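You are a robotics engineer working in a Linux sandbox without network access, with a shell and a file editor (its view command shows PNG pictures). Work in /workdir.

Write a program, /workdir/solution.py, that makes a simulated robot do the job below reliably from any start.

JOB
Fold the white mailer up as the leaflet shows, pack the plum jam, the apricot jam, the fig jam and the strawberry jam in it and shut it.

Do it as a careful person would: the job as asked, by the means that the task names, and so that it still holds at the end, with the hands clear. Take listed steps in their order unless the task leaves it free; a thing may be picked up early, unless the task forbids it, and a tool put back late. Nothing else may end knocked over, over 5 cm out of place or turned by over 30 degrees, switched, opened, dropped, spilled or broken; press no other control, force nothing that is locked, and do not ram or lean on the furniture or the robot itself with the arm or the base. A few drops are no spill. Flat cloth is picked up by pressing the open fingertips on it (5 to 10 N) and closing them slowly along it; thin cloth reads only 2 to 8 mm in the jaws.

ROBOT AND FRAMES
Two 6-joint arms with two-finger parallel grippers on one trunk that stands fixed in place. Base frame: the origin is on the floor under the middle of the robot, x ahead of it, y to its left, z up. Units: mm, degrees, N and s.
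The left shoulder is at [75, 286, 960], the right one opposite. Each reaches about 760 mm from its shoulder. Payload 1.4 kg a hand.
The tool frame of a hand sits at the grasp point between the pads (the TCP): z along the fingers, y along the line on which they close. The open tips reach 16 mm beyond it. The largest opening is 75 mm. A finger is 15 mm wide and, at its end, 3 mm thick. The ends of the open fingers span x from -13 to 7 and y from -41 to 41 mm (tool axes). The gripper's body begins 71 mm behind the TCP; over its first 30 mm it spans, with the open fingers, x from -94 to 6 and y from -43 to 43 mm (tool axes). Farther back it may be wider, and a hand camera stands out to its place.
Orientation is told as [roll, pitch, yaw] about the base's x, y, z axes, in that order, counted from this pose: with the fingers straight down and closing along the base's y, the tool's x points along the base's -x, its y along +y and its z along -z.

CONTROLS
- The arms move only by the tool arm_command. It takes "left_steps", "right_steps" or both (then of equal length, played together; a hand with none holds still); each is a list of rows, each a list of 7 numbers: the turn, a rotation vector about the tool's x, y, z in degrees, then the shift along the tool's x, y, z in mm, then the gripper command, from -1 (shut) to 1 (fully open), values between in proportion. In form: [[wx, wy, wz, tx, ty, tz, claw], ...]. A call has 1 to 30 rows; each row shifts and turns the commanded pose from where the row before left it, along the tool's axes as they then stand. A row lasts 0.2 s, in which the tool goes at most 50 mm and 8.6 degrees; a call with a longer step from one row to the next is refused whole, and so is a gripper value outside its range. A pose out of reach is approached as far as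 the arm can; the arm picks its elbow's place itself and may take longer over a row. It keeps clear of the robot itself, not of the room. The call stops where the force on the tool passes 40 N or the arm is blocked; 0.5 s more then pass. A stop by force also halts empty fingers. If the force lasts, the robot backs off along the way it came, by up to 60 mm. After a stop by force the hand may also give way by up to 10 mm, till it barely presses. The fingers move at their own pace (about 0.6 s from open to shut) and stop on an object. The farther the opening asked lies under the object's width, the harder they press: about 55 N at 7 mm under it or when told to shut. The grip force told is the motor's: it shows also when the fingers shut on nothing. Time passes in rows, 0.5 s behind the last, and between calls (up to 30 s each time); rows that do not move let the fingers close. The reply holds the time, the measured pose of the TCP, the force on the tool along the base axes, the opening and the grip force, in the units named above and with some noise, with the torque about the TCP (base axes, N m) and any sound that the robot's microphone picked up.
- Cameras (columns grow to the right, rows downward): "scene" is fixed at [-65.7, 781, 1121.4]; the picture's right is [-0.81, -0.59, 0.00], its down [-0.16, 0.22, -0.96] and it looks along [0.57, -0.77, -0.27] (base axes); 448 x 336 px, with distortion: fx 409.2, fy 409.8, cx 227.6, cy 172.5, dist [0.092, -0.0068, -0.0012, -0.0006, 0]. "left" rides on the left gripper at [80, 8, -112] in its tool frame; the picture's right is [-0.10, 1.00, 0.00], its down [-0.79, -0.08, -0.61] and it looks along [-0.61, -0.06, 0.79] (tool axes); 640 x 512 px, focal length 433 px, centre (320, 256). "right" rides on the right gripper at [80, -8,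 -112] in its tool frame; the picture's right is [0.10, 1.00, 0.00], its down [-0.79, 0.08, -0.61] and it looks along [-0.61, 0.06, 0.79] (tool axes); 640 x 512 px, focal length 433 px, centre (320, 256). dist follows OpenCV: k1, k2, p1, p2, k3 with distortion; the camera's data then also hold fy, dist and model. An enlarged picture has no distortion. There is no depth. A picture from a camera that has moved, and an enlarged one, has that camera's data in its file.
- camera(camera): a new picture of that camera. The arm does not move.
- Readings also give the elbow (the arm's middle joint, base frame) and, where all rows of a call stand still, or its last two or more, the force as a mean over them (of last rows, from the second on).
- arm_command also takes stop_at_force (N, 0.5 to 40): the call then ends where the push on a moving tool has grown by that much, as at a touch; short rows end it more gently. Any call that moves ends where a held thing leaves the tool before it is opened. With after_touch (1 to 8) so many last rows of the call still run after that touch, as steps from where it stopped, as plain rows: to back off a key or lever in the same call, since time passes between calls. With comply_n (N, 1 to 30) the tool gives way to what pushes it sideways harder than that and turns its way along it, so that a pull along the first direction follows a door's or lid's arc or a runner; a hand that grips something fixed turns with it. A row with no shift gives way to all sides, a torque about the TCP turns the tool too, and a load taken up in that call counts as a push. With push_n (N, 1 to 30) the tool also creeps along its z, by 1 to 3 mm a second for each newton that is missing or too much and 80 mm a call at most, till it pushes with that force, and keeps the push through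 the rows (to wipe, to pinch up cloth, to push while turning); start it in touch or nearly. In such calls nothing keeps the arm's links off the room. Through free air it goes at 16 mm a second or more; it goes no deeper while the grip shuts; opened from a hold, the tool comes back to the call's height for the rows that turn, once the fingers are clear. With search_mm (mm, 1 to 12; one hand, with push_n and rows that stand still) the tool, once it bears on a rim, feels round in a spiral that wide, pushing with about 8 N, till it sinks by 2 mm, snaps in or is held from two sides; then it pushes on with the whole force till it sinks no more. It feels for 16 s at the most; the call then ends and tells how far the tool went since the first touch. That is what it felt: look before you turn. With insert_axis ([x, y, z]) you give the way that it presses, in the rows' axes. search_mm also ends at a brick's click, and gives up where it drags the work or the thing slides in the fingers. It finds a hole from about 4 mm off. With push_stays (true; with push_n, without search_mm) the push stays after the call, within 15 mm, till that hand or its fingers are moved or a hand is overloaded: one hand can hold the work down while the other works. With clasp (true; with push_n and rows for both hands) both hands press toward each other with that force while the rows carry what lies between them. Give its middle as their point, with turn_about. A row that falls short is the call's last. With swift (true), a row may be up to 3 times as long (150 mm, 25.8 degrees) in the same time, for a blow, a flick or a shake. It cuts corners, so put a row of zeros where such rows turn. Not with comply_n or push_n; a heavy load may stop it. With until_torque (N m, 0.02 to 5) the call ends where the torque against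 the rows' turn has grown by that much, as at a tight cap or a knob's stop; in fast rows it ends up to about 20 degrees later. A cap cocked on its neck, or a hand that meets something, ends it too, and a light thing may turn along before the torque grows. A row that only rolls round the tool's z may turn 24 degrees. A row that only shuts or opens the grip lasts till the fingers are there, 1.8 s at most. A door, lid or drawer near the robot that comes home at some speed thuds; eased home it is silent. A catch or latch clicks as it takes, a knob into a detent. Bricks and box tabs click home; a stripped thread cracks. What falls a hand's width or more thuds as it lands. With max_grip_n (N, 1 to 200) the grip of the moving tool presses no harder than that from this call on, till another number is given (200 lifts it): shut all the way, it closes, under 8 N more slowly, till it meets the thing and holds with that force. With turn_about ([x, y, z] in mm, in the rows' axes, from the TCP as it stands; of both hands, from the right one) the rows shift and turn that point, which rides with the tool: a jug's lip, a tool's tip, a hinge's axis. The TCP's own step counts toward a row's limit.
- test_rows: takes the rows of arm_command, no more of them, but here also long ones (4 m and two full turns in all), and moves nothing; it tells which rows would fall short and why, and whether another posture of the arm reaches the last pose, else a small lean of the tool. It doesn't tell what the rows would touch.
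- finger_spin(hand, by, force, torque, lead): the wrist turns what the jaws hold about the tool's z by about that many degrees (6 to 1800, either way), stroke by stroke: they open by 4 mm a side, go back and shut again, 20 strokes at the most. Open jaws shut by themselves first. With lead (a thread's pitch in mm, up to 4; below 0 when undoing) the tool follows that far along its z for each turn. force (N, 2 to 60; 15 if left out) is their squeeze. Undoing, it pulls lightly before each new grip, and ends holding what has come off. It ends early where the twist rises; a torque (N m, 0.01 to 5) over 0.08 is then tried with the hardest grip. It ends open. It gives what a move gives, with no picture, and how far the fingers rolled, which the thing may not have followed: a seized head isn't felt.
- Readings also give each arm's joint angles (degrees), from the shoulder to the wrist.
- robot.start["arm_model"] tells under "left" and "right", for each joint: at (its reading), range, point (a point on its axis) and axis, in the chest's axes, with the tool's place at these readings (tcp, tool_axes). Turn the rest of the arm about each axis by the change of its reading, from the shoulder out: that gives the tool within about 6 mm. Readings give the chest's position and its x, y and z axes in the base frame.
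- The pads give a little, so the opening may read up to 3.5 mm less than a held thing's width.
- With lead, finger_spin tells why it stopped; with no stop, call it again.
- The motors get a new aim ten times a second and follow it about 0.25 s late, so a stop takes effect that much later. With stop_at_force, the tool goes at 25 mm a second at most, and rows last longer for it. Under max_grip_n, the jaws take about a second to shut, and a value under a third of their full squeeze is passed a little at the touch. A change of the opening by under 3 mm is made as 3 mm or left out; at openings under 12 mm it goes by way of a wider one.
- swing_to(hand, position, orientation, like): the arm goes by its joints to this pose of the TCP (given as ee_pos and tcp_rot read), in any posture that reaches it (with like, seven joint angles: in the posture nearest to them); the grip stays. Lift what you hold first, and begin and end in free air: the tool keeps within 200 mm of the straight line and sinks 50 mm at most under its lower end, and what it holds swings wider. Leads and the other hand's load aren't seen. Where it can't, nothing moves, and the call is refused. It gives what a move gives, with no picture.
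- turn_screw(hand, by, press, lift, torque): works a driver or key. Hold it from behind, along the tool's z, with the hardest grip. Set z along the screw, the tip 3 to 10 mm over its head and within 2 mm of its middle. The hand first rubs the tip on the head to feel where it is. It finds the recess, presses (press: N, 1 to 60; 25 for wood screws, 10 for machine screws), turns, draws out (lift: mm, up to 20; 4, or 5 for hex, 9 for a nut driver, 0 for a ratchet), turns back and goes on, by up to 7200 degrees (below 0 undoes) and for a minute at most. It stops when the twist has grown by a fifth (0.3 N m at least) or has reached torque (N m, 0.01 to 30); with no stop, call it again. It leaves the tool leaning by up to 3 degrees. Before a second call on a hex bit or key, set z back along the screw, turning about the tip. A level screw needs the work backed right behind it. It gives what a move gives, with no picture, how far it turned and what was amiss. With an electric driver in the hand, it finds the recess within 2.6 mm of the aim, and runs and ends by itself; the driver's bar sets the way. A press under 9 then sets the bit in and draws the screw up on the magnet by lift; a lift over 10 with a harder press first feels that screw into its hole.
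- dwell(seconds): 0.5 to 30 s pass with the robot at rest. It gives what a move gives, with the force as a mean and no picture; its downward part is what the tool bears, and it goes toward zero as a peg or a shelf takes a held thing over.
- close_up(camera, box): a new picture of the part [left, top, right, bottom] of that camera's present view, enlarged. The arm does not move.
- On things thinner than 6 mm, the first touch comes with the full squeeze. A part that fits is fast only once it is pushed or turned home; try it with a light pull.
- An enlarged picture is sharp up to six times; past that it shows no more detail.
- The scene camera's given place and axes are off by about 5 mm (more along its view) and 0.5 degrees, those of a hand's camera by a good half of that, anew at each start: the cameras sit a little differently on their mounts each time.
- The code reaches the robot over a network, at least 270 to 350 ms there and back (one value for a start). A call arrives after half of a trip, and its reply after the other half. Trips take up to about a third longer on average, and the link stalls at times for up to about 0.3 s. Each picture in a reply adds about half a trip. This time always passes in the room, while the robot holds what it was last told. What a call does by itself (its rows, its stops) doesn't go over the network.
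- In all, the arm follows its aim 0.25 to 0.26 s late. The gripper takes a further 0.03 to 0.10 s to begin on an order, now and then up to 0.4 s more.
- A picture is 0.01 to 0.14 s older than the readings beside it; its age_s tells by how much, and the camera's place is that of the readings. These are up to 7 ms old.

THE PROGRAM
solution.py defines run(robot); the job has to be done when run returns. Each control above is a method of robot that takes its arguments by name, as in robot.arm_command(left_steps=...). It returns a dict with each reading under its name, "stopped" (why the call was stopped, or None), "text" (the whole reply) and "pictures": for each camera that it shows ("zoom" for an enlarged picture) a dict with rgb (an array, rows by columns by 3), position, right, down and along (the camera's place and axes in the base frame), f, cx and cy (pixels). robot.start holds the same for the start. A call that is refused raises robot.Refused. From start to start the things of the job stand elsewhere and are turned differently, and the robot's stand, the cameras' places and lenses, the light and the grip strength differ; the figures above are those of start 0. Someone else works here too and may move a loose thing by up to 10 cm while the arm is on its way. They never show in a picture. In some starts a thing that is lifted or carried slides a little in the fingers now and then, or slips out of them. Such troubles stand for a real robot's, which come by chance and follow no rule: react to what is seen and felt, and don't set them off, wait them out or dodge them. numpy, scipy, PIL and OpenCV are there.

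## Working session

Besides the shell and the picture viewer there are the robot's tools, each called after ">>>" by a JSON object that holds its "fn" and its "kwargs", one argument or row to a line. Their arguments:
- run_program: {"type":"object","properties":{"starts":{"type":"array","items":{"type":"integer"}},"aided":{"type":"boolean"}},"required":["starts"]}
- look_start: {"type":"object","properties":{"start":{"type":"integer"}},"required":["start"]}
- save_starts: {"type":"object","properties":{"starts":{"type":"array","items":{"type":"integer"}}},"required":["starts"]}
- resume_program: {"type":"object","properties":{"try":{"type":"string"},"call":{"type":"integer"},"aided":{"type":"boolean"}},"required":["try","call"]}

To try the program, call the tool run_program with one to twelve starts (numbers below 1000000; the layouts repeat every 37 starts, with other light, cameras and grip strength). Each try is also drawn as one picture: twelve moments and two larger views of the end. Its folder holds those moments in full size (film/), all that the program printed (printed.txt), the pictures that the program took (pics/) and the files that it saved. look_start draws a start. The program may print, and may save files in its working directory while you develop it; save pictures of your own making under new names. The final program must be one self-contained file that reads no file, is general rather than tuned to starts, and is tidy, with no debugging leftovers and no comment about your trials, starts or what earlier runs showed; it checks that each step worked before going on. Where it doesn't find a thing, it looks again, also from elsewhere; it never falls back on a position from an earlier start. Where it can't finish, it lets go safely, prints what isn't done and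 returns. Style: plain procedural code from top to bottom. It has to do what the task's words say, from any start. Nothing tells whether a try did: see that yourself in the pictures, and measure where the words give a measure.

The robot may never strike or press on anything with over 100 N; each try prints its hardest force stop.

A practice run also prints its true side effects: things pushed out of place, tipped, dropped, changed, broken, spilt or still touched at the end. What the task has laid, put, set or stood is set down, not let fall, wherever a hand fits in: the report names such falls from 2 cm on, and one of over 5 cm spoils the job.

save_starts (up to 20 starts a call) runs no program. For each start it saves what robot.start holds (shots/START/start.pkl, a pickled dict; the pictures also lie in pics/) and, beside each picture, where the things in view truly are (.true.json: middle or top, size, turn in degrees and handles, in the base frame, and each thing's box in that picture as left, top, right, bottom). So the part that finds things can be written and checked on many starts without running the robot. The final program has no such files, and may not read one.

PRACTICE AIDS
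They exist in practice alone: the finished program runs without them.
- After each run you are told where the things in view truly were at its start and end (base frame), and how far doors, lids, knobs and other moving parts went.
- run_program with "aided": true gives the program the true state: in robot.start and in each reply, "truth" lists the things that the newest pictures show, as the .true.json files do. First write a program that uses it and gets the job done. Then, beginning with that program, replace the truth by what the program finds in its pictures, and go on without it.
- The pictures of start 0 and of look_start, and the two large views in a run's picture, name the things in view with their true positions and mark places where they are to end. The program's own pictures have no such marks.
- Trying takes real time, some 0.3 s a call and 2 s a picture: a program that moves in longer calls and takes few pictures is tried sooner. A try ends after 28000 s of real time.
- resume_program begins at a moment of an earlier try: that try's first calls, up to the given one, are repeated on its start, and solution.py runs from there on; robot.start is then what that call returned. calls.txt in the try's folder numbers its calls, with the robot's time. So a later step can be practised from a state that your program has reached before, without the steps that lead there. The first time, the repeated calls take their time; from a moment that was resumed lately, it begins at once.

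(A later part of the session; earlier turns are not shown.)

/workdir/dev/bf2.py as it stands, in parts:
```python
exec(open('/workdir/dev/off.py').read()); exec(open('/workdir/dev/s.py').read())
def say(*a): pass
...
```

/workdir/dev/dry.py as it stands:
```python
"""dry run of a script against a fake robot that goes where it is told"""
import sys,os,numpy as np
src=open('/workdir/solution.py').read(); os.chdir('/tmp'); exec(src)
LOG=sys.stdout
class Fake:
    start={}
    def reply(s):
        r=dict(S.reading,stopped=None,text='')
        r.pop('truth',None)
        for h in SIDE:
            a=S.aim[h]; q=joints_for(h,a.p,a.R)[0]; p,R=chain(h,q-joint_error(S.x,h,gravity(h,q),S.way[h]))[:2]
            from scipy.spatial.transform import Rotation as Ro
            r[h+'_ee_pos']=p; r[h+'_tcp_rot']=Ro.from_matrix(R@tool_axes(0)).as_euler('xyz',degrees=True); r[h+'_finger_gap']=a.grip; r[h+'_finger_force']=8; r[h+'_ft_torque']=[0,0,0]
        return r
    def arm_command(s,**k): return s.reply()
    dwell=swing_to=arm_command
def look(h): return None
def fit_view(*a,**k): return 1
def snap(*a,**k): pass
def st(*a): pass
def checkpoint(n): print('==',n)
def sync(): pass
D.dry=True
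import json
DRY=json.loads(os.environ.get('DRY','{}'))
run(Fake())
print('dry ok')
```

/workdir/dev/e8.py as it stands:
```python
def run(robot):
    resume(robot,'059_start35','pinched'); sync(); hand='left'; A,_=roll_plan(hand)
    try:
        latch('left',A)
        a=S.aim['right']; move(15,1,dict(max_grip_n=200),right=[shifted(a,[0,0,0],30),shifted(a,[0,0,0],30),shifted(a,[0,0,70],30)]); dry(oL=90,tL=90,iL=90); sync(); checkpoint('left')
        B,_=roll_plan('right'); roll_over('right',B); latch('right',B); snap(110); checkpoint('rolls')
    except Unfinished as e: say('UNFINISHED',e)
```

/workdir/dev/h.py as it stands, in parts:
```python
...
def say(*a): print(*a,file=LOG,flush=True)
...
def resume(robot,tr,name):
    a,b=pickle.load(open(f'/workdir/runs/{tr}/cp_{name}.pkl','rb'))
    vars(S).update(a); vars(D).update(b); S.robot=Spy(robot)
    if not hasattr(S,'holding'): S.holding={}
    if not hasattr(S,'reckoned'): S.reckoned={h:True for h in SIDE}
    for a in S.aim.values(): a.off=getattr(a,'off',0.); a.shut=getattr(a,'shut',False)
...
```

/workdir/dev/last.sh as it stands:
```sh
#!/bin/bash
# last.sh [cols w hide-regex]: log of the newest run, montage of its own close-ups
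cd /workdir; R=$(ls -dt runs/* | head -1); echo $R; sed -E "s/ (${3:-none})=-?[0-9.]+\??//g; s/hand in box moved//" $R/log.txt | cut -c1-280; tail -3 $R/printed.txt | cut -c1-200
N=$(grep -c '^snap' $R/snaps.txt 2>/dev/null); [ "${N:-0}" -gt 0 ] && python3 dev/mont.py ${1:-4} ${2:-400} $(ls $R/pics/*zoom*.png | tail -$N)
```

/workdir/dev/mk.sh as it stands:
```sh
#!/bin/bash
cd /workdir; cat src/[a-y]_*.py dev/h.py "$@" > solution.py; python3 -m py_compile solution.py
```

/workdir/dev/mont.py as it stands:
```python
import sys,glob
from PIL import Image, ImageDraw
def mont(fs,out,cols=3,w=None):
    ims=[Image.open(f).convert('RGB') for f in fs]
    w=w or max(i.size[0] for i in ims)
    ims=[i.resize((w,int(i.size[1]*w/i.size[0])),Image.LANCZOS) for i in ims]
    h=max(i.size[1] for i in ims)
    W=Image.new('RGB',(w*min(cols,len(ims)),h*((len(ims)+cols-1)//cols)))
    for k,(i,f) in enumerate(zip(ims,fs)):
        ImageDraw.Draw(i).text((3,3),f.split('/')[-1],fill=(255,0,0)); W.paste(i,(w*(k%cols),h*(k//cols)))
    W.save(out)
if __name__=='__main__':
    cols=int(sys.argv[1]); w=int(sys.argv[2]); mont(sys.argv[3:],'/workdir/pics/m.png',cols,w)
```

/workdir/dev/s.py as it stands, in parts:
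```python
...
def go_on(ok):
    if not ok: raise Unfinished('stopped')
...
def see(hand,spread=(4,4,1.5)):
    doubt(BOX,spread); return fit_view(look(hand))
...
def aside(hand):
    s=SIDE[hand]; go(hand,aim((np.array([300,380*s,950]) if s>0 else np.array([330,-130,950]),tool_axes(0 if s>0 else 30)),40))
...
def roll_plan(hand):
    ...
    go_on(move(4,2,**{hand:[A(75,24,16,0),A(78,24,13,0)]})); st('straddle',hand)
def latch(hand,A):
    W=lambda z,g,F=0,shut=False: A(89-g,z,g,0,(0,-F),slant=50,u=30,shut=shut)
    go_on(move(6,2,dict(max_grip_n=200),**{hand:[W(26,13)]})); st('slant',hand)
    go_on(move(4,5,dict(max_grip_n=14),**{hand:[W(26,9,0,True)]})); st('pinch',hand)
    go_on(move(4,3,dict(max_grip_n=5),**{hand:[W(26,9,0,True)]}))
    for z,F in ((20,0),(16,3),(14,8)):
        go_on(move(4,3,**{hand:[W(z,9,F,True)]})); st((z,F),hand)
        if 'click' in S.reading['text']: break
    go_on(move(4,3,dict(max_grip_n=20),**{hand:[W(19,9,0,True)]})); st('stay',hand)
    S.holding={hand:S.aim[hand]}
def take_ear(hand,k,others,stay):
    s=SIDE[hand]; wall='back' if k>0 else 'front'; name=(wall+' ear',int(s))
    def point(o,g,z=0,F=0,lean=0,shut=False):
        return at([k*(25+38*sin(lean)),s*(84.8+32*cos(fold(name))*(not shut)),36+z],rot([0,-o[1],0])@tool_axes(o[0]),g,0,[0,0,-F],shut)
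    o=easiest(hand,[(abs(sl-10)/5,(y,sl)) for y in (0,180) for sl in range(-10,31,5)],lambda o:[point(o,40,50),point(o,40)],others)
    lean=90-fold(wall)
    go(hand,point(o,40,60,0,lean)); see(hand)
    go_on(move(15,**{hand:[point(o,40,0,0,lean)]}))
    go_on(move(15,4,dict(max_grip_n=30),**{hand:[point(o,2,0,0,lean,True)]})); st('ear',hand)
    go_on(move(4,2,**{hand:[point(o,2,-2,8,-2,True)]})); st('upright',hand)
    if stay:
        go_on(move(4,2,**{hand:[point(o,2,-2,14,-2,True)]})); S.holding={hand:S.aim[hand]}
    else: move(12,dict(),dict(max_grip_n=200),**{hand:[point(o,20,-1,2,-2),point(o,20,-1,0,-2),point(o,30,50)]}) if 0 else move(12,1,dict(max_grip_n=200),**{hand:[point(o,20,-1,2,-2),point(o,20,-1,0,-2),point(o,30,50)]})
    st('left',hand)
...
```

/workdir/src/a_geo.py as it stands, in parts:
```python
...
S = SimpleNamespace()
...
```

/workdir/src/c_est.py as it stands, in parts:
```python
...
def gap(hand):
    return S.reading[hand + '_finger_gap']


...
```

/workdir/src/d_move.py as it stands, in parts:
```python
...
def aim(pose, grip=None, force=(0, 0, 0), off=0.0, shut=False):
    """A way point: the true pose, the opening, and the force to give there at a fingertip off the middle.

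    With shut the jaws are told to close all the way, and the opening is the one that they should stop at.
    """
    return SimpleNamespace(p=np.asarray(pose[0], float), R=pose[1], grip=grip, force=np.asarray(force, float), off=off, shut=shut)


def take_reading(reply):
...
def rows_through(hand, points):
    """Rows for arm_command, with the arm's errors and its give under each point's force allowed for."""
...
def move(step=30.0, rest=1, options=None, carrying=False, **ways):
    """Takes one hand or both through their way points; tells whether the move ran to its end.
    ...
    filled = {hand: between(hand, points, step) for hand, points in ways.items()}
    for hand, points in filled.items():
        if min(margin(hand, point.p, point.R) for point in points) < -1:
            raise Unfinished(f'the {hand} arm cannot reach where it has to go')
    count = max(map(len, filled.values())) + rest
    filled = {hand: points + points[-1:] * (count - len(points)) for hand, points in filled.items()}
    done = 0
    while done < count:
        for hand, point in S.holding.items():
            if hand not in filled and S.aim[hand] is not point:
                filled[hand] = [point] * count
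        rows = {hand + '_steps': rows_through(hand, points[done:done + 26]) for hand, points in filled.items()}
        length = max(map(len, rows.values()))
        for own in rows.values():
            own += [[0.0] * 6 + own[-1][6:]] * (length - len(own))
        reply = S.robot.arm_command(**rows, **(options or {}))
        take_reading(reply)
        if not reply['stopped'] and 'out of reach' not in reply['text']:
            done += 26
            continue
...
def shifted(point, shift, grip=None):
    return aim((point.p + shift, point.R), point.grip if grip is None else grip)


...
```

View /workdir/start0/pics/000_scene.png

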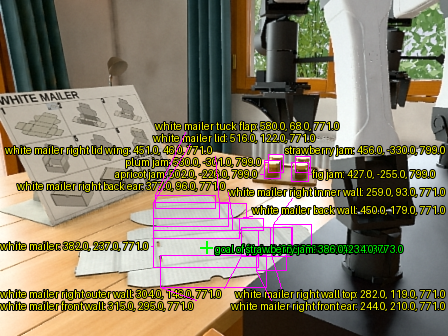

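```bash
cd /workdir; python3 - <<'E'
s=open('src/d_move.py').read()
old=s[s.index("        for hand, point in S.holding.items():"):s.index("        rows = {hand + '_steps'")]
new='''        for hand, point in S.holding.items():
            if hand not in filled and S.aim[hand] is not point:
                take_reading(S.robot.arm_command(**{hand + '_steps': rows_through(hand, [point])}))
'''
s=s.replace(old,new); open('src/d_move.py','w').write(s)
s=open('dev/s.py').read()
old=s[s.index("def latch("):s.index("def take_ear")]
new='''def latch(hand,A):
    W=lambda z,g,F=0,shut=False: A(89-g,z,g,0,(0,-F),slant=50,u=30,shut=shut)
    go_on(move(6,2,dict(max_grip_n=200),**{hand:[W(26,14)]})); st('slant',hand)
    a=W(26,9); S.aim[hand].grip=9
    go_on(move(4,5,dict(max_grip_n=9),**{hand:[a]})); st('pinch',hand)
    for z,F in ((20,0),(16,3),(14,8)):
        go_on(move(4,3,**{hand:[W(z,9,F)]})); st((z,F),hand)
        if 'click' in S.reading['text']: break
    go_on(move(4,3,dict(max_grip_n=20),**{hand:[W(19,9,0,True)]})); st('stay',hand)
    S.holding={hand:S.aim[hand]}
'''
s=s.replace(old,new); open('dev/s.py','w').write(s)
E
dev/mk.sh dev/s.py dev/e8.py; python3 dev/dry.py | tail -20
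```

```text
   easiest (15, 0) margin 20 room 9
== left
   easiest (25, 0) margin 30 room 9
   near 294 {'l body-tL': 1}
   near 296 {'l body-tL': 1}
   near 297 {'l body-tL': 1}
   near 298 {'l body-tL': 1}
   near 299 {'l body-tL': 1}
   near 300 {'l body-tL': 1}
   near 301 {'l body-tL': 1}
   near 302 {'l body-tL': 1}
   near 303 {'l body-tL': 1}
   near 304 {'l body-tL': 1}
   near 305 {'l body-tL': 1}
   near 306 {'l body-tL': 1}
   near 307 {'l body-tL': 1}
== rolls
dry ok
```

>>> {"fn": "resume_program", "kwargs": {
  "try": "059_start35",
  "call": 286,
  "aided": true
}}

```text
start 35: the program ran to its end; ended at 904 s after 25 calls; force stops 0; side effects: jam box right side is still touched; jam box right inner is still touched; jam box left side is still touched; jam box left inner is still touched; jam box right roll is still touched; picture: runs/065_start35/film.png
truly, at the start (base frame, mm): white mailer middle [388.0, 149.0, 771.0], turned -86.0 degrees; plum jam middle [497.0, -108.0, 799.0], turned -120.0 degrees; white mailer inside top [392.0, 149.0, 773.0], turned -86.0 degrees; apricot jam middle [443.0, -167.0, 799.0], turned -144.0 degrees; fig jam middle [502.0, -221.0, 799.0], turned -120.0 degrees; strawberry jam middle [556.0, -162.0, 799.0], turned -144.0 degrees; white mailer front wall middle [300.0, 142.0, 771.0], turned to 0.0 degrees (shut 90.0, open 0.0); white mailer right front ear middle [309.0, 32.0, 771.0], turned to -0.0 degrees (shut 90.0, open 0.0); white mailer right inner wall middle [402.0, -40.0, 771.0], turned to 0.0 degrees (shut 90.0, open 0.0); white mailer right wall top middle [400.0, -6.0, 771.0], turned to 0.0 degrees (shut 90.0, open 0.0); white mailer right outer wall middle [397.0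, 29.0, 771.0], turned to -0.0 degrees (shut 90.0, open 0.0); jam tray middle [499.0, -164.0, 776.0], turned -132.0 degrees; white mailer left front ear middle [293.0, 252.0, 771.0], turned to -0.0 degrees (shut 90.0, open 0.0); white mailer left outer wall middle [379.0, 268.0, 771.0], turned to -0.0 degrees (shut 90.0, open 0.0); white mailer back wall middle [477.0, 155.0, 771.0], turned to -0.0 degrees (shut 90.0, open 0.0); white mailer right back ear middle [484.0, 45.0, 771.0], turned to 0.0 degrees (shut 90.0, open 0.0)
truly, at the end (base frame, mm): white mailer middle [413.0, 198.0, 772.0], turned -71.0 degrees; white mailer inside top [417.0, 199.0, 773.0], turned -71.0 degrees; white mailer right outer wall middle [441.0, 114.0, 803.0], turned to 90.1 degrees (shut 90.0, open 0.0); white mailer right inner wall middle [439.0, 120.0, 806.0], turned to 113.3 degrees (shut 90.0, open 0.0); white mailer left outer wall middle [385.0, 282.0, 804.0], turned to 90.0 degrees (shut 90.0, open 0.0); white mailer left inner wall middle [387.0, 276.0, 807.0], turned to 111.8 degrees (shut 90.0, open 0.0); white mailer left wall top middle [386.0, 279.0, 836.0], turned to 68.2 degrees (shut 90.0, open 0.0); white mailer right wall top middle [440.0, 117.0, 836.0], turned to 66.6 degrees (shut 90.0, open 0.0); white mailer right front ear middle [408.0, 107.0, 804.0], turned to 89.7 degrees (shut 90.0, open 0.0); white mailer left front ear middle [354.0, 268.0, 804.0], turned to 89.6 degrees (shut 90.0, open 0.0); white mailer back wall middle [467.0, 216.0, 804.0], turned to 90.8 degrees (shut 90.0, open 0.0); white mailer front wall middle [357.0, 179.0, 803.0], turned to 85.7 degrees (shut 90.0, open 0.0); white mailer left lid wing middle [489.0, 307.0, 870.0], turned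 to 85.3 degrees (shut 90.0, open 0.0); white mailer right lid wing middle [539.0, 159.0, 870.0], turned to 91.3 degrees (shut 90.0, open 0.0); white mailer lid middle [519.0, 233.0, 847.0], turned to -78.3 degrees (shut 90.0, open 0.0); white mailer tuck flap middle [560.0, 247.0, 885.0], turned to 101.3 degrees (shut 90.0, open 0.0)
truly, parts that move: white mailer front wall turns from 90 (shut) to 0 (open) degrees: 0 at the start, 0 to 85.7 on the way, 85.7 at the end; white mailer right front ear turns from 90 (shut) to 0 (open) degrees: -0 at the start, -0 to 90 on the way, 89.7 at the end; white mailer right inner wall turns from 90 (shut) to 0 (open) degrees: 0 at the start, 0 to 134.7 on the way, 113.3 at the end; white mailer right wall top turns from 90 (shut) to 0 (open) degrees: 0 at the start, 0 to 66.6 on the way, 66.6 at the end; white mailer right outer wall turns from 90 (shut) to 0 (open) degrees: -0 at the start, -0 to 90.4 on the way, 90.1 at the end; white mailer left front ear turns from 90 (shut) to 0 (open) degrees: -0 at the start, -0 to 90 on the way, 89.6 at the end; white mailer left outer wall turns from 90 (shut) to 0 (open) degrees: -0 at the start, -0 to 90.5 on the way, 90 at the end; white mailer back wall turns from 90 (shut) to 0 (open) degrees: -0 at the start, -0 to 91.2 on the way, 90.8 at the end
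```

```bash
cd /workdir; dev/last.sh 2 600 'wL|wR|tuck|lid'
```

```text
runs/065_start35
   easiest (15, 0) margin 18 room 0
287 slant l [25.  82.3 22.1] e [-5.  -0.4 -3.9] F [-0.4  0.5  1.5] g 12.9 4 front=85.1 feR=88.2 iR=20.9? feL=90.0 oL=90.4 back=89.1 beR=92.0 tL=50.5 beL=90.0? iL=123.6 B[399. 191.  13.]
   !! 288 stopped in row 6 (left hand): the held thing left the tool; the commanded pose is now the measured one
290 pinch l [29.4 84.5 25.6] e [-0.6 -0.7 -0.4] F [-0.5 -0.1 -3. ] g 10.6 6 front=85.3 feR=88.2 iR=20.9? feL=90.0 oL=90.4 back=90.8 beR=91.0 tL=54.7 beL=90.0? iL=122.3 B[401. 193.  12.] tilt1 z773.0
   near 291 {'l body-tL': 0}
291 (20, 0) l [32.6 85.6 22.7] e [2.6 0.4 2.7] F [-2.3  1.1  6.3] g 9.8 7 front=85.3 feR=88.2 iR=20.9? feL=90.0 oL=90.4 back=90.8 beR=89.8 tL=58.8 beL=90.0? iL=120.4 B[402. 195.  11.]
   near 292 {'l body-tL': -1}
292 (16, 3) l [33.6 86.3 20.3] e [3.6 1.1 4.3] F [-6.1  1.2 17.8] g 9.8 7 front=85.3 feR=88.2 iR=20.9? feL=89.7 oL=90.2 back=90.9 beR=89.8 tL=65.8 beL=90.0? iL=114.1 B[402. 195.  11.]
   near 293 {'l body-tL': -1}
293 (14, 8) l [32.  87.3 16.4] e [2.  2.1 2.4] F [-6.5  0.8 28.1] g 10.1 8 front=85.3 feR=88.2 iR=20.9? feL=89.6 oL=90.0 back=90.9 beR=89.8 tL=71.8 beL=90.0? iL=108.3 B[403. 195.  11.]
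   near 294 {'l body-tL': -1}
294 stay l [32.6 86.  21.9] e [2.6 0.8 2.9] F [-1.4  0.4  0.3] g 9.2 16 front=85.3 feR=88.2 iR=20.9? feL=89.6 oL=90.0 back=91.2 beR=90.5 tL=72.4 beL=90.0? iL=107.7 B[402. 194.  11.]
   near 295 {'l body-tL': -1}
== checkpoint left call 295
   easiest (25, 0) margin 29 room 9
298 fit r 0.57  [-3.9  6.4 -0.6] box [403.8 198.6  14.6] true [405. 194.  14.]
   near 299 {'l body-tL': 1}
299 beside r [   0.8 -230.3    4.1] e [ 0.8  0.4 -0.7] F [ 1.1 -0.4  1.4] g 0.0 34 front=85.3 feR=87.1? iR=20.9 feL=89.6 oL=89.9 back=91.2 beR=85.8? tL=71.5 beL=89.6 iL=108.6 B[406. 194.  14.]
   near 300 {'l body-tL': 1}
300 touch r [  -0.3 -209.6    4.7] e [-0.3 -3.  -1. ] F [-0.8 -1.9  2.6] g 0.0 35 front=85.3 feR=87.1? iR=21.5 feL=89.6 oL=90.0 back=91.2 beR=85.8? tL=71.5 beL=89.6 iL=108.6 B[406. 194.  14.]
   near 301 {'l body-tL': 1}
301 lifted r [   1.8 -187.7   37.4] e [ 1.8 -2.5 -1.1] F [ 1.8 -1.1 -0.7] g 0.0 35 front=85.3 feR=87.1? iR=38.0 tR=7.7 oR=4.6 feL=89.6 oL=90.0 back=91.1 beR=85.8? tL=71.4 beL=89.6 iL=108.7 B[406. 195.  14.]
   near 302 {'l body-tL': 1}
302 up r [  0.1 -89.1 103. ] e [0.1 3.1 3.6] F [-2.5 -1.9  0.8] g 0.0 35 front=85.3? feR=87.1 iR=38.6 tR=9.1 oR=69.3 feL=89.7 oL=90.1 back=90.8 beR=88.4 tL=71.2 beL=89.7 iL=108.9 B[406. 196.  15.]
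   near 303 {'l body-tL': 1}
303 over r [  2.7 -71.4  34.8] e [2.7 9.7 5.8] F [-3.  -3.1  5. ] g 19.3 2 front=85.3? feR=89.9 iR=134.7 tR=22.2 oR=90.4 feL=89.9 oL=90.3 back=90.8 beR=90.1 tL=71.0 beL=89.8 iL=109.1 B[406. 198.  15.]
   near 304 {'l body-tL': 1}
304 straddle r [  4.5 -77.6  31.6] e [4.5 7.6 7.6] F [0.5 1.1 8.2] g 13.7 6 front=85.3? feR=90.0 iR=127.9 tR=40.3 oR=90.4 feL=89.9 oL=90.3 back=90.8 beR=90.1 tL=70.9 beL=89.8 iL=109.2 B[406. 198.  15.]
   near 305 {'l body-tL': 1}
305 slant r [ 24.7 -77.7  23.1] e [-5.3  5.  -2.9] F [ 0.1  3.6 -0.3] g 15.4 2 front=85.3? feR=90.0 iR=124.3 tR=47.2 oR=90.4 feL=89.6 oL=90.0 back=90.8 beR=90.0 tL=69.1 beL=89.6 iL=111.0 B[412. 198.  18.]
   near 306 {'l body-tL': 1}
306 pinch r [ 25.  -80.4  22.3] e [-5.   4.8 -3.7] F [-1.7  1.1 -0.3] g 10.1 7 front=85.3? feR=90.0 iR=122.2 tR=55.5 oR=90.4 feL=89.6 oL=90.0 back=90.8 beR=90.0 tL=68.7 beL=89.6 iL=111.3 B[412. 198.  18.]
   near 307 {'l body-tL': 1}
307 (20, 0) r [ 26.5 -80.2  20.4] e [-3.5  5.   0.4] F [-4.8 -0.2  3.3] g 9.5 6 front=85.3? feR=90.0 iR=120.3 tR=58.8 oR=90.4 feL=89.6 oL=90.0 back=90.8 beR=90.0 tL=68.6 beL=89.6 iL=111.4 B[413. 198.  19.]
   near 308 {'l body-tL': 1}
308 (16, 3) r [ 27.3 -80.6  17.5] e [-2.7  4.6  1.5] F [-3.7  0.8  9.9] g 9.5 5 front=85.3? feR=90.0 iR=119.0 tR=60.6 oR=90.4 feL=89.6 oL=90.0 back=90.8 beR=90.0 tL=68.5 beL=89.6 iL=111.5 B[413. 198.  19.]
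   near 309 {'l body-tL': 1}
309 (14, 8) r [ 26.7 -80.8  15. ] e [-3.3  4.4  1. ] F [-4.   1.6 18.4] g 9.5 5 front=85.3? feR=89.7 iR=114.0 tR=65.9 oR=90.1 feL=89.6 oL=90.0 back=90.8 beR=89.7 tL=68.4 beL=89.6 iL=111.6 B[413. 198.  19.]
   near 310 {'l body-tL': 1}
310 stay r [ 28.4 -80.6  19.4] e [-1.6  4.6  0.4] F [-0.2  3.2  1.1] g 9.0 18 front=85.3? feR=89.7 iR=113.3 tR=66.6 oR=90.1 feL=89.6 oL=90.0 back=90.8 beR=89.7 tL=68.2 beL=89.6 iL=111.8 B[413. 198.  19.]
== checkpoint rolls call 311
```

```bash
cd /workdir; for r in 059 060 061 062; do echo == $r; sed -E "s/ (wL|wR|tuck|lid|iR|feR|beR|beL)=-?[0-9.]+\??//g; s/ e \[[^]]*\]//" runs/${r}_start35/log.txt | grep -v near | tail -16 | cut -c1-200; done; ls runs/065_start35/pics | tail -3
```

```text
== 059
272 touch l [  0.8 232.8  -0.6] F [-2.2 -0.7  5.8] g 0.0 39 front=84.8 feL=76.1? back=87.4 iL=17.2 B[403. 195.  11.]
273 under l [ -2.4 195.8   5.2] F [-0.4  1.4 -1.2] g 0.0 39 front=84.8? feL=76.1? back=87.5 iL=22.5 B[403. 195.  11.]
274 up l [-0.7 92.2 98.5] F [1.1 2.1 0.8] g 0.0 39 front=84.8? feL=85.5 oL=67.2 back=87.7 tL=8.3 iL=36.8 B[395. 186.  18.]
275 (56, 80) l [-3.7 70.6 66.6] F [1.6 1.1 2.5] g 50.1 1 front=84.8? feL=90.1 oL=90.4 back=87.7 tL=12.9 iL=47.0 B[393. 184.  19.]
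276 (50, 68) l [-2.7 67.1 57. ] F [-1.   0.5  2.2] g 47.0 1 front=84.8? feL=90.3 oL=90.4 back=87.7 tL=24.0 iL=65.8 B[393. 184.  19.]
277 (52, 52) l [-2.5 66.1 47.1] F [-2.4  0.1  2.1] g 41.7 0 front=84.8? feL=90.3 oL=88.9 back=87.8 tL=24.6 iL=92.7 B[393. 184.  19.]
278 (60, 38) l [-2.1 67.8 36.6] F [-2.7 -0.3  3.7] g 33.6 0 front=84.8? feL=89.0 oL=86.8 back=87.9 tL=22.2 iL=116.3 B[394. 184.  19.]
   !! 279 stopped in row 3 (left hand): the held thing left the tool; the commanded pose is now the measured one
280 (70, 30) l [-1.6 71.2 31. ] F [-0.2 -0.3  4.6] g 21.0 3 front=84.8? feL=89.9 oL=90.4 back=87.6 tL=25.5 iL=133.1 B[393. 185.  18.]
== checkpoint rolled call 280
   !! 281 stopped in row 5 (left hand): the held thing left the tool; the commanded pose is now the measured one
282 (75, 24, 16) l [ 1.  75.2 25. ] F [ 1.3 -1.4  3.3] g 16.0 3 front=84.8? feL=89.9 oL=90.4 back=88.0 tL=44.8 iL=125.5 B[394. 186.  17.]
   !! 283 stopped in row 3 (left hand): the held thing left the tool; the commanded pose is now the measured one
284 (78, 22, 12.5) l [ 4.7 79.4 22.5] F [ 0.8 -2.  -0.2] g 12.9 1 front=84.8? feL=89.9 oL=90.4 back=88.1 tL=52.6 iL=122.1 B[396. 189.  15.]
285 pinch l [ 5.  79.5 22.1] F [-0.7 -2.   0.6] g 10.9 6 front=84.8? feL=90.0 oL=90.4 back=88.2 tL=55.4 iL=121.8 B[396. 189.  15.]
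== checkpoint pinched call 286
== 060
   easiest (1, 15, 0) margin 37 room 11
287 slant l [25.8 85.5 20.3] F [-0.4  0.1  1.5] g 11.8 3 front=84.8? feL=90.0 oL=90.4 back=89.2 tL=55.0 iL=121.4 B[401. 194.  11.]
288 (20, 0) l [29.1 85.7 19.9] F [-5.3  1.4 10.3] g 11.5 2 front=84.8? feL=90.0 oL=90.3 back=89.3 tL=67.1 iL=111.3 B[402. 194.  10.]
289 (16, 3) l [31.8 86.6 19.7] F [-15.6   5.1  26.8] g 11.8 4 front=84.8? feL=90.1 oL=90.4 back=89.5 tL=68.7 iL=110.0 B[403. 194.  10.]
290 (14, 8) l [30.1 87.7 16.1] F [-14.6   3.8  30.7] g 12.0 4 front=84.8? feL=90.1 oL=90.4 back=89.5 tL=68.7 iL=110.0 B[403. 194.  10.]
291 pinch l [30.4 87.1 16. ] F [-11.4   4.5  27.8] g 10.6 9 front=84.8? feL=90.7 oL=90.4 back=89.6 tL=68.6 iL=110.2 B[404. 194.  10.]
293 off front=84.8? feL=89.0 oL=51.9 back=90.3 tL=39.0 iL=75.5 B[400. 191.  13.]
== 061
[-30.   68.7  71.9]
== 062
   easiest (1, 15, 0) margin 37 room 11
287 slant l [26.5 84.9 21.1] F [ 0.4 -0.6  0.2] g 12.6 2 front=85.2 feL=90.0 oL=90.4 back=89.2 tL=53.4 iL=122.0 B[401. 194.  11.]
288 (22, 22, 0) l [28.8 80.7 21.2] F [-4.1  1.5  5.7] g 21.8 1 front=85.2 feL=89.7 oL=90.1 back=89.3 tL=48.7 iL=116.6 B[402. 194.  10.]
289 (18, 22, 0) l [31.9 81.2 20.9] F [-5.9  1.  11. ] g 21.8 1 front=85.2 feL=90.0 oL=90.4 back=89.4 tL=61.0 iL=105.2 B[403. 195.  10.]
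290 (14, 22, 3) l [34.3 82.2 18.9] F [-9.4  3.1 21.6] g 22.1 2 front=85.2 feL=90.0 oL=90.3 back=89.5 tL=77.5 iL=90.4 B[404. 195.   9.]
291 (14, 18, 3) l [35.  81.7 19.7] F [-10.9   4.   24.4] g 19.3 15 front=85.1 feL=92.8 oL=90.5 back=89.5 tL=76.4 iL=92.0 B[404. 195.   9.]
292 (14, 14, 3) l [35.1 82.5 20.4] F [-4.1  1.2 20.6] g 16.8 22 front=85.1 feL=91.9 oL=90.2 back=89.6 tL=73.7 iL=97.2 B[404. 195.   9.]
293 ('pinch', 10) l [35.3 83.3 21. ] F [ 0.1  0.1 13.2] g 16.2 8 front=85.1 feL=90.0 oL=89.4 back=90.0 tL=74.1 iL=97.8 B[404. 195.   9.]
294 ('pinch', 25) l [35.5 83.1 21.1] F [-7.4  2.4 18.2] g 14.6 22 front=85.1 feL=89.9 oL=90.1 back=90.0 tL=71.6 iL=101.4 B[404. 195.   9.]
295 ('pinch', 200) l [36.  85.  21.9] F [-4.6  1.3 11.3] g 9.0 50 front=85.1 feL=89.6 oL=90.0 back=90.4 tL=70.2 iL=109.9 B[405. 194.  10.]
297 off front=85.1? feL=88.3 oL=51.9 back=91.2 tL=41.5 iL=75.0 B[401. 190.  13.]
362_right.png
376_zoom.json
376_zoom.png
```

View /workdir/pics/m.png

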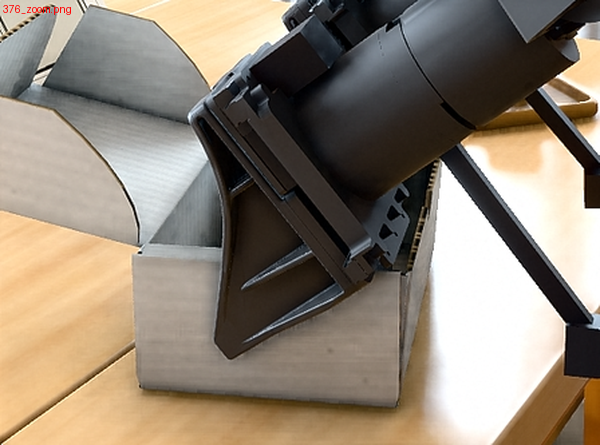

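```bash
cd /workdir; cat > dev/e8.py <<'E'
def run(robot):
    resume(robot,'065_start35','rolls'); sync()
    try:
      for hand in ('left','right'):
        A,_=roll_plan(hand); S.holding.pop(hand)
        W=lambda z,g,F=0,shut=False: A(80,z,9,0,(0,-F),slant=50,u=30,shut=shut)
        def G(a,g): a.grip=g; S.aim[hand].grip=g; return a
        go_on(move(4,3,dict(max_grip_n=3),**{hand:[W(19,9,0,True)]})); st('light',hand)
        for z,F in ((16,3),(14,8)):
            go_on(move(4,3,**{hand:[W(z,9,F,True)]})); st((z,F),hand)
        for g in (10.5,13):
            go_on(move(4,5,**{hand:[G(W(14,9,8),g)]})); st(g,hand)
        go_on(move(4,3,dict(max_grip_n=20),**{hand:[W(19,9,0,True)]})); st('stay',hand)
        S.holding[hand]=S.aim[hand]
      checkpoint('rolls')
    except Unfinished as e: say('UNFINISHED',e)
E
dev/mk.sh dev/s.py dev/e8.py; python3 dev/dry.py | tail -2
```

```text
   easiest (15, 0) margin 21 room 0Traceback (most recent call last):
  File "/workdir/dev/dry.py", line 26, in <module>
    run(Fake())
    ~~~^^^^^^^^
  File "<string>", line 1043, in run
KeyError: 'left'
```

>>> {"fn": "resume_program", "kwargs": {
  "try": "065_start35",
  "call": 311,
  "aided": true
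}}

```text
start 35: the program crashed; ended at 904 s after 0 calls; force stops 0; side effects: jam box right side is still touched; jam box right inner is still touched; jam box left side is still touched; jam box left inner is still touched; jam box right roll is still touched; picture: runs/066_start35/film.png
truly, at the start (base frame, mm): white mailer middle [388.0, 149.0, 771.0], turned -86.0 degrees; plum jam middle [497.0, -108.0, 799.0], turned -120.0 degrees; white mailer inside top [392.0, 149.0, 773.0], turned -86.0 degrees; apricot jam middle [443.0, -167.0, 799.0], turned -144.0 degrees; fig jam middle [502.0, -221.0, 799.0], turned -120.0 degrees; strawberry jam middle [556.0, -162.0, 799.0], turned -144.0 degrees; white mailer front wall middle [300.0, 142.0, 771.0], turned to 0.0 degrees (shut 90.0, open 0.0); white mailer right front ear middle [309.0, 32.0, 771.0], turned to -0.0 degrees (shut 90.0, open 0.0); white mailer right inner wall middle [402.0, -40.0, 771.0], turned to 0.0 degrees (shut 90.0, open 0.0); white mailer right wall top middle [400.0, -6.0, 771.0], turned to 0.0 degrees (shut 90.0, open 0.0); white mailer right outer wall middle [397.0, 29.0, 771.0], turned to -0.0 degrees (shut 90.0, open 0.0); jam tray middle [499.0, -164.0, 776.0], turned -132.0 degrees; white mailer left front ear middle [293.0, 252.0, 771.0], turned to -0.0 degrees (shut 90.0, open 0.0); white mailer left outer wall middle [379.0, 268.0, 771.0], turned to -0.0 degrees (shut 90.0, open 0.0); white mailer back wall middle [477.0, 155.0, 771.0], turned to -0.0 degrees (shut 90.0, open 0.0); white mailer right back ear middle [484.0, 45.0, 771.0], turned to 0.0 degrees (shut 90.0, open 0.0)
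truly, at the end (base frame, mm): white mailer middle [413.0, 198.0, 772.0], turned -71.0 degrees; white mailer inside top [417.0, 199.0, 773.0], turned -71.0 degrees; white mailer right outer wall middle [441.0, 114.0, 803.0], turned to 90.1 degrees (shut 90.0, open 0.0); white mailer right inner wall middle [439.0, 120.0, 806.0], turned to 113.3 degrees (shut 90.0, open 0.0); white mailer left outer wall middle [385.0, 282.0, 804.0], turned to 90.0 degrees (shut 90.0, open 0.0); white mailer left inner wall middle [387.0, 276.0, 807.0], turned to 111.8 degrees (shut 90.0, open 0.0); white mailer left wall top middle [386.0, 279.0, 836.0], turned to 68.2 degrees (shut 90.0, open 0.0); white mailer right wall top middle [440.0, 117.0, 836.0], turned to 66.6 degrees (shut 90.0, open 0.0); white mailer right front ear middle [408.0, 107.0, 804.0], turned to 89.7 degrees (shut 90.0, open 0.0); white mailer left front ear middle [354.0, 268.0, 804.0], turned to 89.6 degrees (shut 90.0, open 0.0); white mailer back wall middle [467.0, 216.0, 804.0], turned to 90.8 degrees (shut 90.0, open 0.0); white mailer front wall middle [357.0, 179.0, 803.0], turned to 85.7 degrees (shut 90.0, open 0.0); white mailer left lid wing middle [489.0, 307.0, 870.0], turned to 85.3 degrees (shut 90.0, open 0.0); white mailer right lid wing middle [539.0, 159.0, 870.0], turned to 91.3 degrees (shut 90.0, open 0.0); white mailer lid middle [519.0, 233.0, 847.0], turned to -78.3 degrees (shut 90.0, open 0.0); white mailer tuck flap middle [560.0, 247.0, 885.0], turned to 101.3 degrees (shut 90.0, open 0.0)
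truly, parts that move: white mailer front wall turns from 90 (shut) to 0 (open) degrees: 0 at the start, 0 to 85.7 on the way, 85.7 at the end; white mailer right front ear turns from 90 (shut) to 0 (open) degrees: -0 at the start, -0 to 90 on the way, 89.7 at the end; white mailer right inner wall turns from 90 (shut) to 0 (open) degrees: 0 at the start, 0 to 134.7 on the way, 113.3 at the end; white mailer right wall top turns from 90 (shut) to 0 (open) degrees: 0 at the start, 0 to 66.6 on the way, 66.6 at the end; white mailer right outer wall turns from 90 (shut) to 0 (open) degrees: -0 at the start, -0 to 90.4 on the way, 90.1 at the end; white mailer left front ear turns from 90 (shut) to 0 (open) degrees: -0 at the start, -0 to 90 on the way, 89.6 at the end; white mailer left outer wall turns from 90 (shut) to 0 (open) degrees: -0 at the start, -0 to 90.5 on the way, 90 at the end; white mailer back wall turns from 90 (shut) to 0 (open) degrees: -0 at the start, -0 to 91.2 on the way, 90.8 at the end
Traceback (most recent call last):
  File "solution.py", line 1043, in run
    A,_=roll_plan(hand); S.holding.pop(hand)
                         ~~~~~~~~~~~~~^^^^^^
KeyError: 'left'
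```

```bash
cd /workdir; dev/last.sh 2 600 'wL|wR|tuck|lid|feR|feL|beR|beL' | grep -v near
```

```text
runs/066_start35
   easiest (15, 0) margin 22 room 0
    A,_=roll_plan(hand); S.holding.pop(hand)
                         ~~~~~~~~~~~~~^^^^^^
KeyError: 'left'
```

```bash
cd /workdir; sed -i 's/S.holding.pop(hand)/S.holding.pop(hand,0)/' dev/e8.py; dev/mk.sh dev/s.py dev/e8.py; python3 dev/dry.py | tail -1
```

```text
dry ok
```

>>> {"fn": "resume_program", "kwargs": {
  "try": "065_start35",
  "call": 311,
  "aided": true
}}

```text
start 35: the program ran to its end; ended at 932 s after 12 calls; force stops 0; side effects: jam box right side is still touched; jam box right inner is still touched; jam box left side is still touched; jam box left inner is still touched; picture: runs/067_start35/film.png
truly, at the start (base frame, mm): white mailer middle [388.0, 149.0, 771.0], turned -86.0 degrees; plum jam middle [497.0, -108.0, 799.0], turned -120.0 degrees; white mailer inside top [392.0, 149.0, 773.0], turned -86.0 degrees; apricot jam middle [443.0, -167.0, 799.0], turned -144.0 degrees; fig jam middle [502.0, -221.0, 799.0], turned -120.0 degrees; strawberry jam middle [556.0, -162.0, 799.0], turned -144.0 degrees; white mailer front wall middle [300.0, 142.0, 771.0], turned to 0.0 degrees (shut 90.0, open 0.0); white mailer right front ear middle [309.0, 32.0, 771.0], turned to -0.0 degrees (shut 90.0, open 0.0); white mailer right inner wall middle [402.0, -40.0, 771.0], turned to 0.0 degrees (shut 90.0, open 0.0); white mailer right wall top middle [400.0, -6.0, 771.0], turned to 0.0 degrees (shut 90.0, open 0.0); white mailer right outer wall middle [397.0, 29.0, 771.0], turned to -0.0 degrees (shut 90.0, open 0.0); jam tray middle [499.0, -164.0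, 776.0], turned -132.0 degrees; white mailer left front ear middle [293.0, 252.0, 771.0], turned to -0.0 degrees (shut 90.0, open 0.0); white mailer left outer wall middle [379.0, 268.0, 771.0], turned to -0.0 degrees (shut 90.0, open 0.0); white mailer back wall middle [477.0, 155.0, 771.0], turned to -0.0 degrees (shut 90.0, open 0.0); white mailer right back ear middle [484.0, 45.0, 771.0], turned to 0.0 degrees (shut 90.0, open 0.0)
truly, at the end (base frame, mm): white mailer middle [426.0, 201.0, 772.0], turned -68.0 degrees; apricot jam middle [443.0, -167.0, 799.0], turned -144.0 degrees; white mailer right outer wall middle [459.0, 119.0, 803.0], turned to 90.0 degrees (shut 90.0, open 0.0); white mailer right inner wall middle [456.0, 125.0, 806.0], turned to 109.8 degrees (shut 90.0, open 0.0); white mailer left outer wall middle [394.0, 283.0, 804.0], turned to 89.7 degrees (shut 90.0, open 0.0); white mailer right wall top middle [458.0, 122.0, 836.0], turned to 70.2 degrees (shut 90.0, open 0.0); white mailer right front ear middle [426.0, 110.0, 803.0], turned to 89.6 degrees (shut 90.0, open 0.0); white mailer left wall top middle [395.0, 280.0, 835.0], turned to 89.2 degrees (shut 90.0, open 0.0); white mailer left front ear middle [364.0, 268.0, 803.0], turned to 89.5 degrees (shut 90.0, open 0.0); white mailer back wall middle [479.0, 222.0, 803.0], turned to 90.8 degrees (shut 90.0, open 0.0); white mailer front wall middle [371.0, 179.0, 803.0], turned to 87.2 degrees (shut 90.0, open 0.0); white mailer left lid wing middle [496.0, 314.0, 870.0], turned to 85.3 degrees (shut 90.0, open 0.0); white mailer right lid wing middle [554.0, 169.0, 869.0], turned to 91.2 degrees (shut 90.0, open 0.0); white mailer lid middle [530.0, 242.0, 847.0], turned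 to -78.3 degrees (shut 90.0, open 0.0); white mailer tuck flap middle [570.0, 258.0, 884.0], turned to 101.2 degrees (shut 90.0, open 0.0); jam tray middle [499.0, -164.0, 776.0], turned -132.0 degrees
truly, parts that move: white mailer front wall turns from 90 (shut) to 0 (open) degrees: 0 at the start, 0 to 87.9 on the way, 87.2 at the end; white mailer right front ear turns from 90 (shut) to 0 (open) degrees: -0 at the start, -0 to 90 on the way, 89.6 at the end; white mailer right inner wall turns from 90 (shut) to 0 (open) degrees: 0 at the start, 0 to 114.4 on the way, 109.8 at the end; white mailer right wall top turns from 90 (shut) to 0 (open) degrees: 0 at the start, 0 to 76.2 on the way, 70.2 at the end; white mailer right outer wall turns from 90 (shut) to 0 (open) degrees: -0 at the start, -0 to 90.3 on the way, 90 at the end; white mailer left front ear turns from 90 (shut) to 0 (open) degrees: -0 at the start, -0 to 90 on the way, 89.5 at the end; white mailer left outer wall turns from 90 (shut) to 0 (open) degrees: -0 at the start, -0 to 90.4 on the way, 89.7 at the end; white mailer back wall turns from 90 (shut) to 0 (open) degrees: -0 at the start, -0 to 90.8 on the way, 90.8 at the end
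```

```bash
cd /workdir; dev/last.sh 2 600 'wL|wR|tuck|lid|feR|feL|beR|beL' | grep -v near
```

```text
runs/067_start35
   easiest (15, 0) margin 22 room 0
312 light l [31.5 83.4 20.7] e [ 1.5 -1.8  1.7] F [-0.5 -0.2  4.3] g 9.8 6 front=85.7 iR=113.8 tR=66.1 oR=90.1 oL=90.1 back=90.8 tL=67.4 iL=111.8? B[422. 195.  15.]
   !! 313 heard: click, click
313 (16, 3) l [32.2 83.4 18.1] e [ 2.2 -1.8  2.1] F [-5.2  0.8 15.8] g 9.8 5 front=85.7 iR=113.9 tR=66.0 oR=90.1 oL=89.7 back=90.8 tL=80.1 iL=111.8? B[421. 194.  15.]
314 (14, 8) l [32.  83.4 17.4] e [ 2.  -1.8  3.4] F [-8.   2.  23.1] g 10.1 5 front=87.5 iR=113.9 tR=65.9 oR=90.1 oL=89.7 back=90.8 tL=81.6 iL=111.8? B[421. 194.  15.]
315 10.5 l [33.  83.1 16.9] e [ 3.  -2.1  2.9] F [-8.4  1.  22.8] g 11.2 2 front=87.6 iR=114.0 tR=65.9 oR=90.1 oL=90.4 back=90.8 tL=89.0 iL=111.8? B[422. 194.  15.]
316 13 l [33.5 82.1 17.9] e [ 3.5 -3.1  3.9] F [-1.3 -1.5 16.4] g 14.0 0 front=87.6 iR=114.0 tR=65.9 oR=90.2 oL=89.6 back=90.8 tL=89.0 iL=111.8? B[422. 194.  15.]
317 stay l [30.4 83.8 19.9] e [ 0.4 -1.4  0.9] F [ 1.2 -0.4 -2.1] g 9.2 20 front=87.7 iR=114.1 tR=65.8 oR=90.2 oL=89.6 back=90.8 tL=89.3 iL=111.8? B[419. 194.  16.]
   easiest (25, 0) margin 20 room 0
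318 light r [ 28.8 -84.   19.1] e [-1.2  1.2  0.1] F [-2.2  0.6  1.3] g 9.0 6 front=87.7 iR=114.4 tR=65.5 oR=90.2 oL=89.6 back=90.8 tL=89.2 iL=111.8? B[426. 200.  21.]
319 (16, 3) r [ 28.8 -83.4  16.9] e [-1.2  1.8  0.9] F [-4.7 -1.7  7.6] g 9.2 4 front=87.7 iR=114.4 tR=65.4 oR=90.3 oL=89.6 back=90.8 tL=89.2 iL=111.8? B[426. 201.  21.]
320 (14, 8) r [ 28.  -83.6  14.3] e [-2.   1.6  0.3] F [-3.7  0.7 17.1] g 9.2 5 front=87.8 iR=109.2 tR=70.9 oR=89.9 oL=89.6 back=90.8 tL=89.2 iL=111.8? B[426. 201.  22.]
321 10.5 r [ 28.7 -81.9  14.3] e [-1.3  3.3  0.3] F [-6.6 -1.6 17.2] g 12.9 4 front=87.8 iR=106.5 tR=69.0 oR=90.3 oL=89.6 back=90.8 tL=89.2 iL=111.8? B[426. 201.  22.]
322 13 r [ 29.3 -80.3  14.4] e [-0.7  4.9  0.4] F [-3.9 -0.3 15.5] g 17.6 5 front=87.9 iR=94.0 tR=76.2 oR=89.5 oL=89.6 back=90.8 tL=89.1 iL=111.8? B[427. 200.  22.]
323 stay r [ 30.3 -82.7  19.3] e [0.3 2.5 0.3] F [1.4 0.6 0.4] g 8.7 23 front=87.1 iR=109.8 tR=70.2 oR=90.0 oL=89.7 back=90.8 tL=89.2 iL=111.8? B[426. 201.  22.]
== checkpoint rolls call 323
```

```bash
cd /workdir; python3 - <<'E'
s=open('dev/s.py').read()
old=s[s.index("def latch("):s.index("def take_ear")]
new='''def latch(hand,A):
    W=lambda z,g=9,u=30,shut=True: A(89-g,z,g,0,slant=50,u=u,shut=shut)
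    if gap(hand)>11: go_on(move(6,2,**{hand:[W(26,13,shut=False)]})); st('slant',hand)
    go_on(move(4,4,dict(max_grip_n=10),**{hand:[W(25)]})); st('pinch',hand)
    go_on(move(4,2,dict(max_grip_n=4),**{hand:[W(21)]})); st('light',hand)
    z=21; clicked=False
    for k in range(10):
        F=np.linalg.norm(S.reading[hand+'_contact_force'])
        z-=np.clip((31-F)/3,0,5)
        go_on(move(5,2,**{hand:[W(z,u=30+(F>26)*(4 if k%2 else -4))]})); st(round(z),hand)
        clicked='click' in S.reading['text']
        if clicked: break
    go_on(move(5,2,dict(max_grip_n=20),**{hand:[W(21)]})); st('stay',hand)
    S.holding={hand:S.aim[hand]}
def let_go(hand,A):
    S.holding.pop(hand,0)
    W=lambda z,g,sl: A(84.8-g/2,z,g,0,slant=sl,u=30)
    move(10,1,dict(max_grip_n=200),**{hand:[W(22,20,50),W(24,30,50),W(45,36,40),W(100,36,25)]})
'''
s=s.replace(old,new); open('dev/s.py','w').write(s)
E
cat > dev/e8.py <<'E'
def run(robot):
    resume(robot,'067_start35','rolls'); sync()
    try:
        S.holding.pop('right'); B,_=roll_plan('right'); latch('right',B); let_go('right',B); aside('right')
        A,_=roll_plan('left'); let_go('left',A); move(left=[shifted(S.aim['left'],[-40,0,60])]); see('left'); sync(); st('done'); snap(130); checkpoint('box')
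    except Unfinished as e: say('UNFINISHED',e)
E
dev/mk.sh dev/s.py dev/e8.py; python3 dev/dry.py | tail -1
```

```text
dry ok
```

>>> {"fn": "resume_program", "kwargs": {
  "try": "067_start35",
  "call": 323,
  "aided": true
}}

```text
start 35: the program ran to its end; ended at 955 s after 13 calls; force stops 0; side effects: jam box right side is still touched; jam box right inner is still touched; jam box left side is still touched; jam box left inner is still touched; picture: runs/068_start35/film.png
truly, at the start (base frame, mm): white mailer middle [388.0, 149.0, 771.0], turned -86.0 degrees; plum jam middle [497.0, -108.0, 799.0], turned -120.0 degrees; white mailer inside top [392.0, 149.0, 773.0], turned -86.0 degrees; apricot jam middle [443.0, -167.0, 799.0], turned -144.0 degrees; fig jam middle [502.0, -221.0, 799.0], turned -120.0 degrees; strawberry jam middle [556.0, -162.0, 799.0], turned -144.0 degrees; white mailer front wall middle [300.0, 142.0, 771.0], turned to 0.0 degrees (shut 90.0, open 0.0); white mailer right front ear middle [309.0, 32.0, 771.0], turned to -0.0 degrees (shut 90.0, open 0.0); white mailer right inner wall middle [402.0, -40.0, 771.0], turned to 0.0 degrees (shut 90.0, open 0.0); white mailer right wall top middle [400.0, -6.0, 771.0], turned to 0.0 degrees (shut 90.0, open 0.0); white mailer right outer wall middle [397.0, 29.0, 771.0], turned to -0.0 degrees (shut 90.0, open 0.0); jam tray middle [499.0, -164.0, 776.0], turned -132.0 degrees; white mailer left front ear middle [293.0, 252.0, 771.0], turned to -0.0 degrees (shut 90.0, open 0.0); white mailer left outer wall middle [379.0, 268.0, 771.0], turned to -0.0 degrees (shut 90.0, open 0.0); white mailer back wall middle [477.0, 155.0, 771.0], turned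 to -0.0 degrees (shut 90.0, open 0.0); white mailer right back ear middle [484.0, 45.0, 771.0], turned to 0.0 degrees (shut 90.0, open 0.0)
truly, at the end (base frame, mm): white mailer middle [433.0, 206.0, 773.0], turned -65.0 degrees; apricot jam middle [443.0, -167.0, 799.0], turned -144.0 degrees; white mailer right outer wall middle [471.0, 126.0, 804.0], turned to 90.0 degrees (shut 90.0, open 0.0); white mailer right inner wall middle [468.0, 132.0, 806.0], turned to 100.2 degrees (shut 90.0, open 0.0); white mailer left outer wall middle [395.0, 286.0, 805.0], turned to 89.6 degrees (shut 90.0, open 0.0); white mailer right back ear middle [498.0, 143.0, 802.0], turned to 89.6 degrees (shut 90.0, open 0.0); white mailer right wall top middle [469.0, 129.0, 836.0], turned to 80.1 degrees (shut 90.0, open 0.0); white mailer right front ear middle [440.0, 115.0, 803.0], turned to 89.6 degrees (shut 90.0, open 0.0); white mailer left wall top middle [397.0, 283.0, 837.0], turned to 88.6 degrees (shut 90.0, open 0.0); white mailer left front ear middle [367.0, 269.0, 804.0], turned to 89.5 degrees (shut 90.0, open 0.0); white mailer back wall middle [485.0, 230.0, 805.0], turned to 90.7 degrees (shut 90.0, open 0.0); white mailer front wall middle [380.0, 182.0, 804.0], turned to 88.8 degrees (shut 90.0, open 0.0); white mailer left lid wing middle [496.0, 323.0, 871.0], turned to 85.3 degrees (shut 90.0, open 0.0); white mailer right lid wing middle [562.0, 182.0, 870.0], turned to 91.2 degrees (shut 90.0, open 0.0); white mailer lid middle [534.0, 253.0, 848.0], turned to -78.3 degrees (shut 90.0, open 0.0); white mailer tuck flap middle [573.0, 271.0, 886.0], turned to 101.2 degrees (shut 90.0, open 0.0)
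truly, parts that move: white mailer front wall turns from 90 (shut) to 0 (open) degrees: 0 at the start, 0 to 88.8 on the way, 88.8 at the end; white mailer right front ear turns from 90 (shut) to 0 (open) degrees: -0 at the start, -0 to 90 on the way, 89.6 at the end; white mailer right inner wall turns from 90 (shut) to 0 (open) degrees: 0 at the start, 0 to 114.4 on the way, 100.2 at the end; white mailer right wall top turns from 90 (shut) to 0 (open) degrees: 0 at the start, 0 to 80.1 on the way, 80.1 at the end; white mailer right outer wall turns from 90 (shut) to 0 (open) degrees: -0 at the start, -0 to 90.4 on the way, 90 at the end; white mailer left front ear turns from 90 (shut) to 0 (open) degrees: -0 at the start, -0 to 90 on the way, 89.5 at the end; white mailer left outer wall turns from 90 (shut) to 0 (open) degrees: -0 at the start, -0 to 90.4 on the way, 89.6 at the end; white mailer back wall turns from 90 (shut) to 0 (open) degrees: -0 at the start, -0 to 90.8 on the way, 90.7 at the end
```

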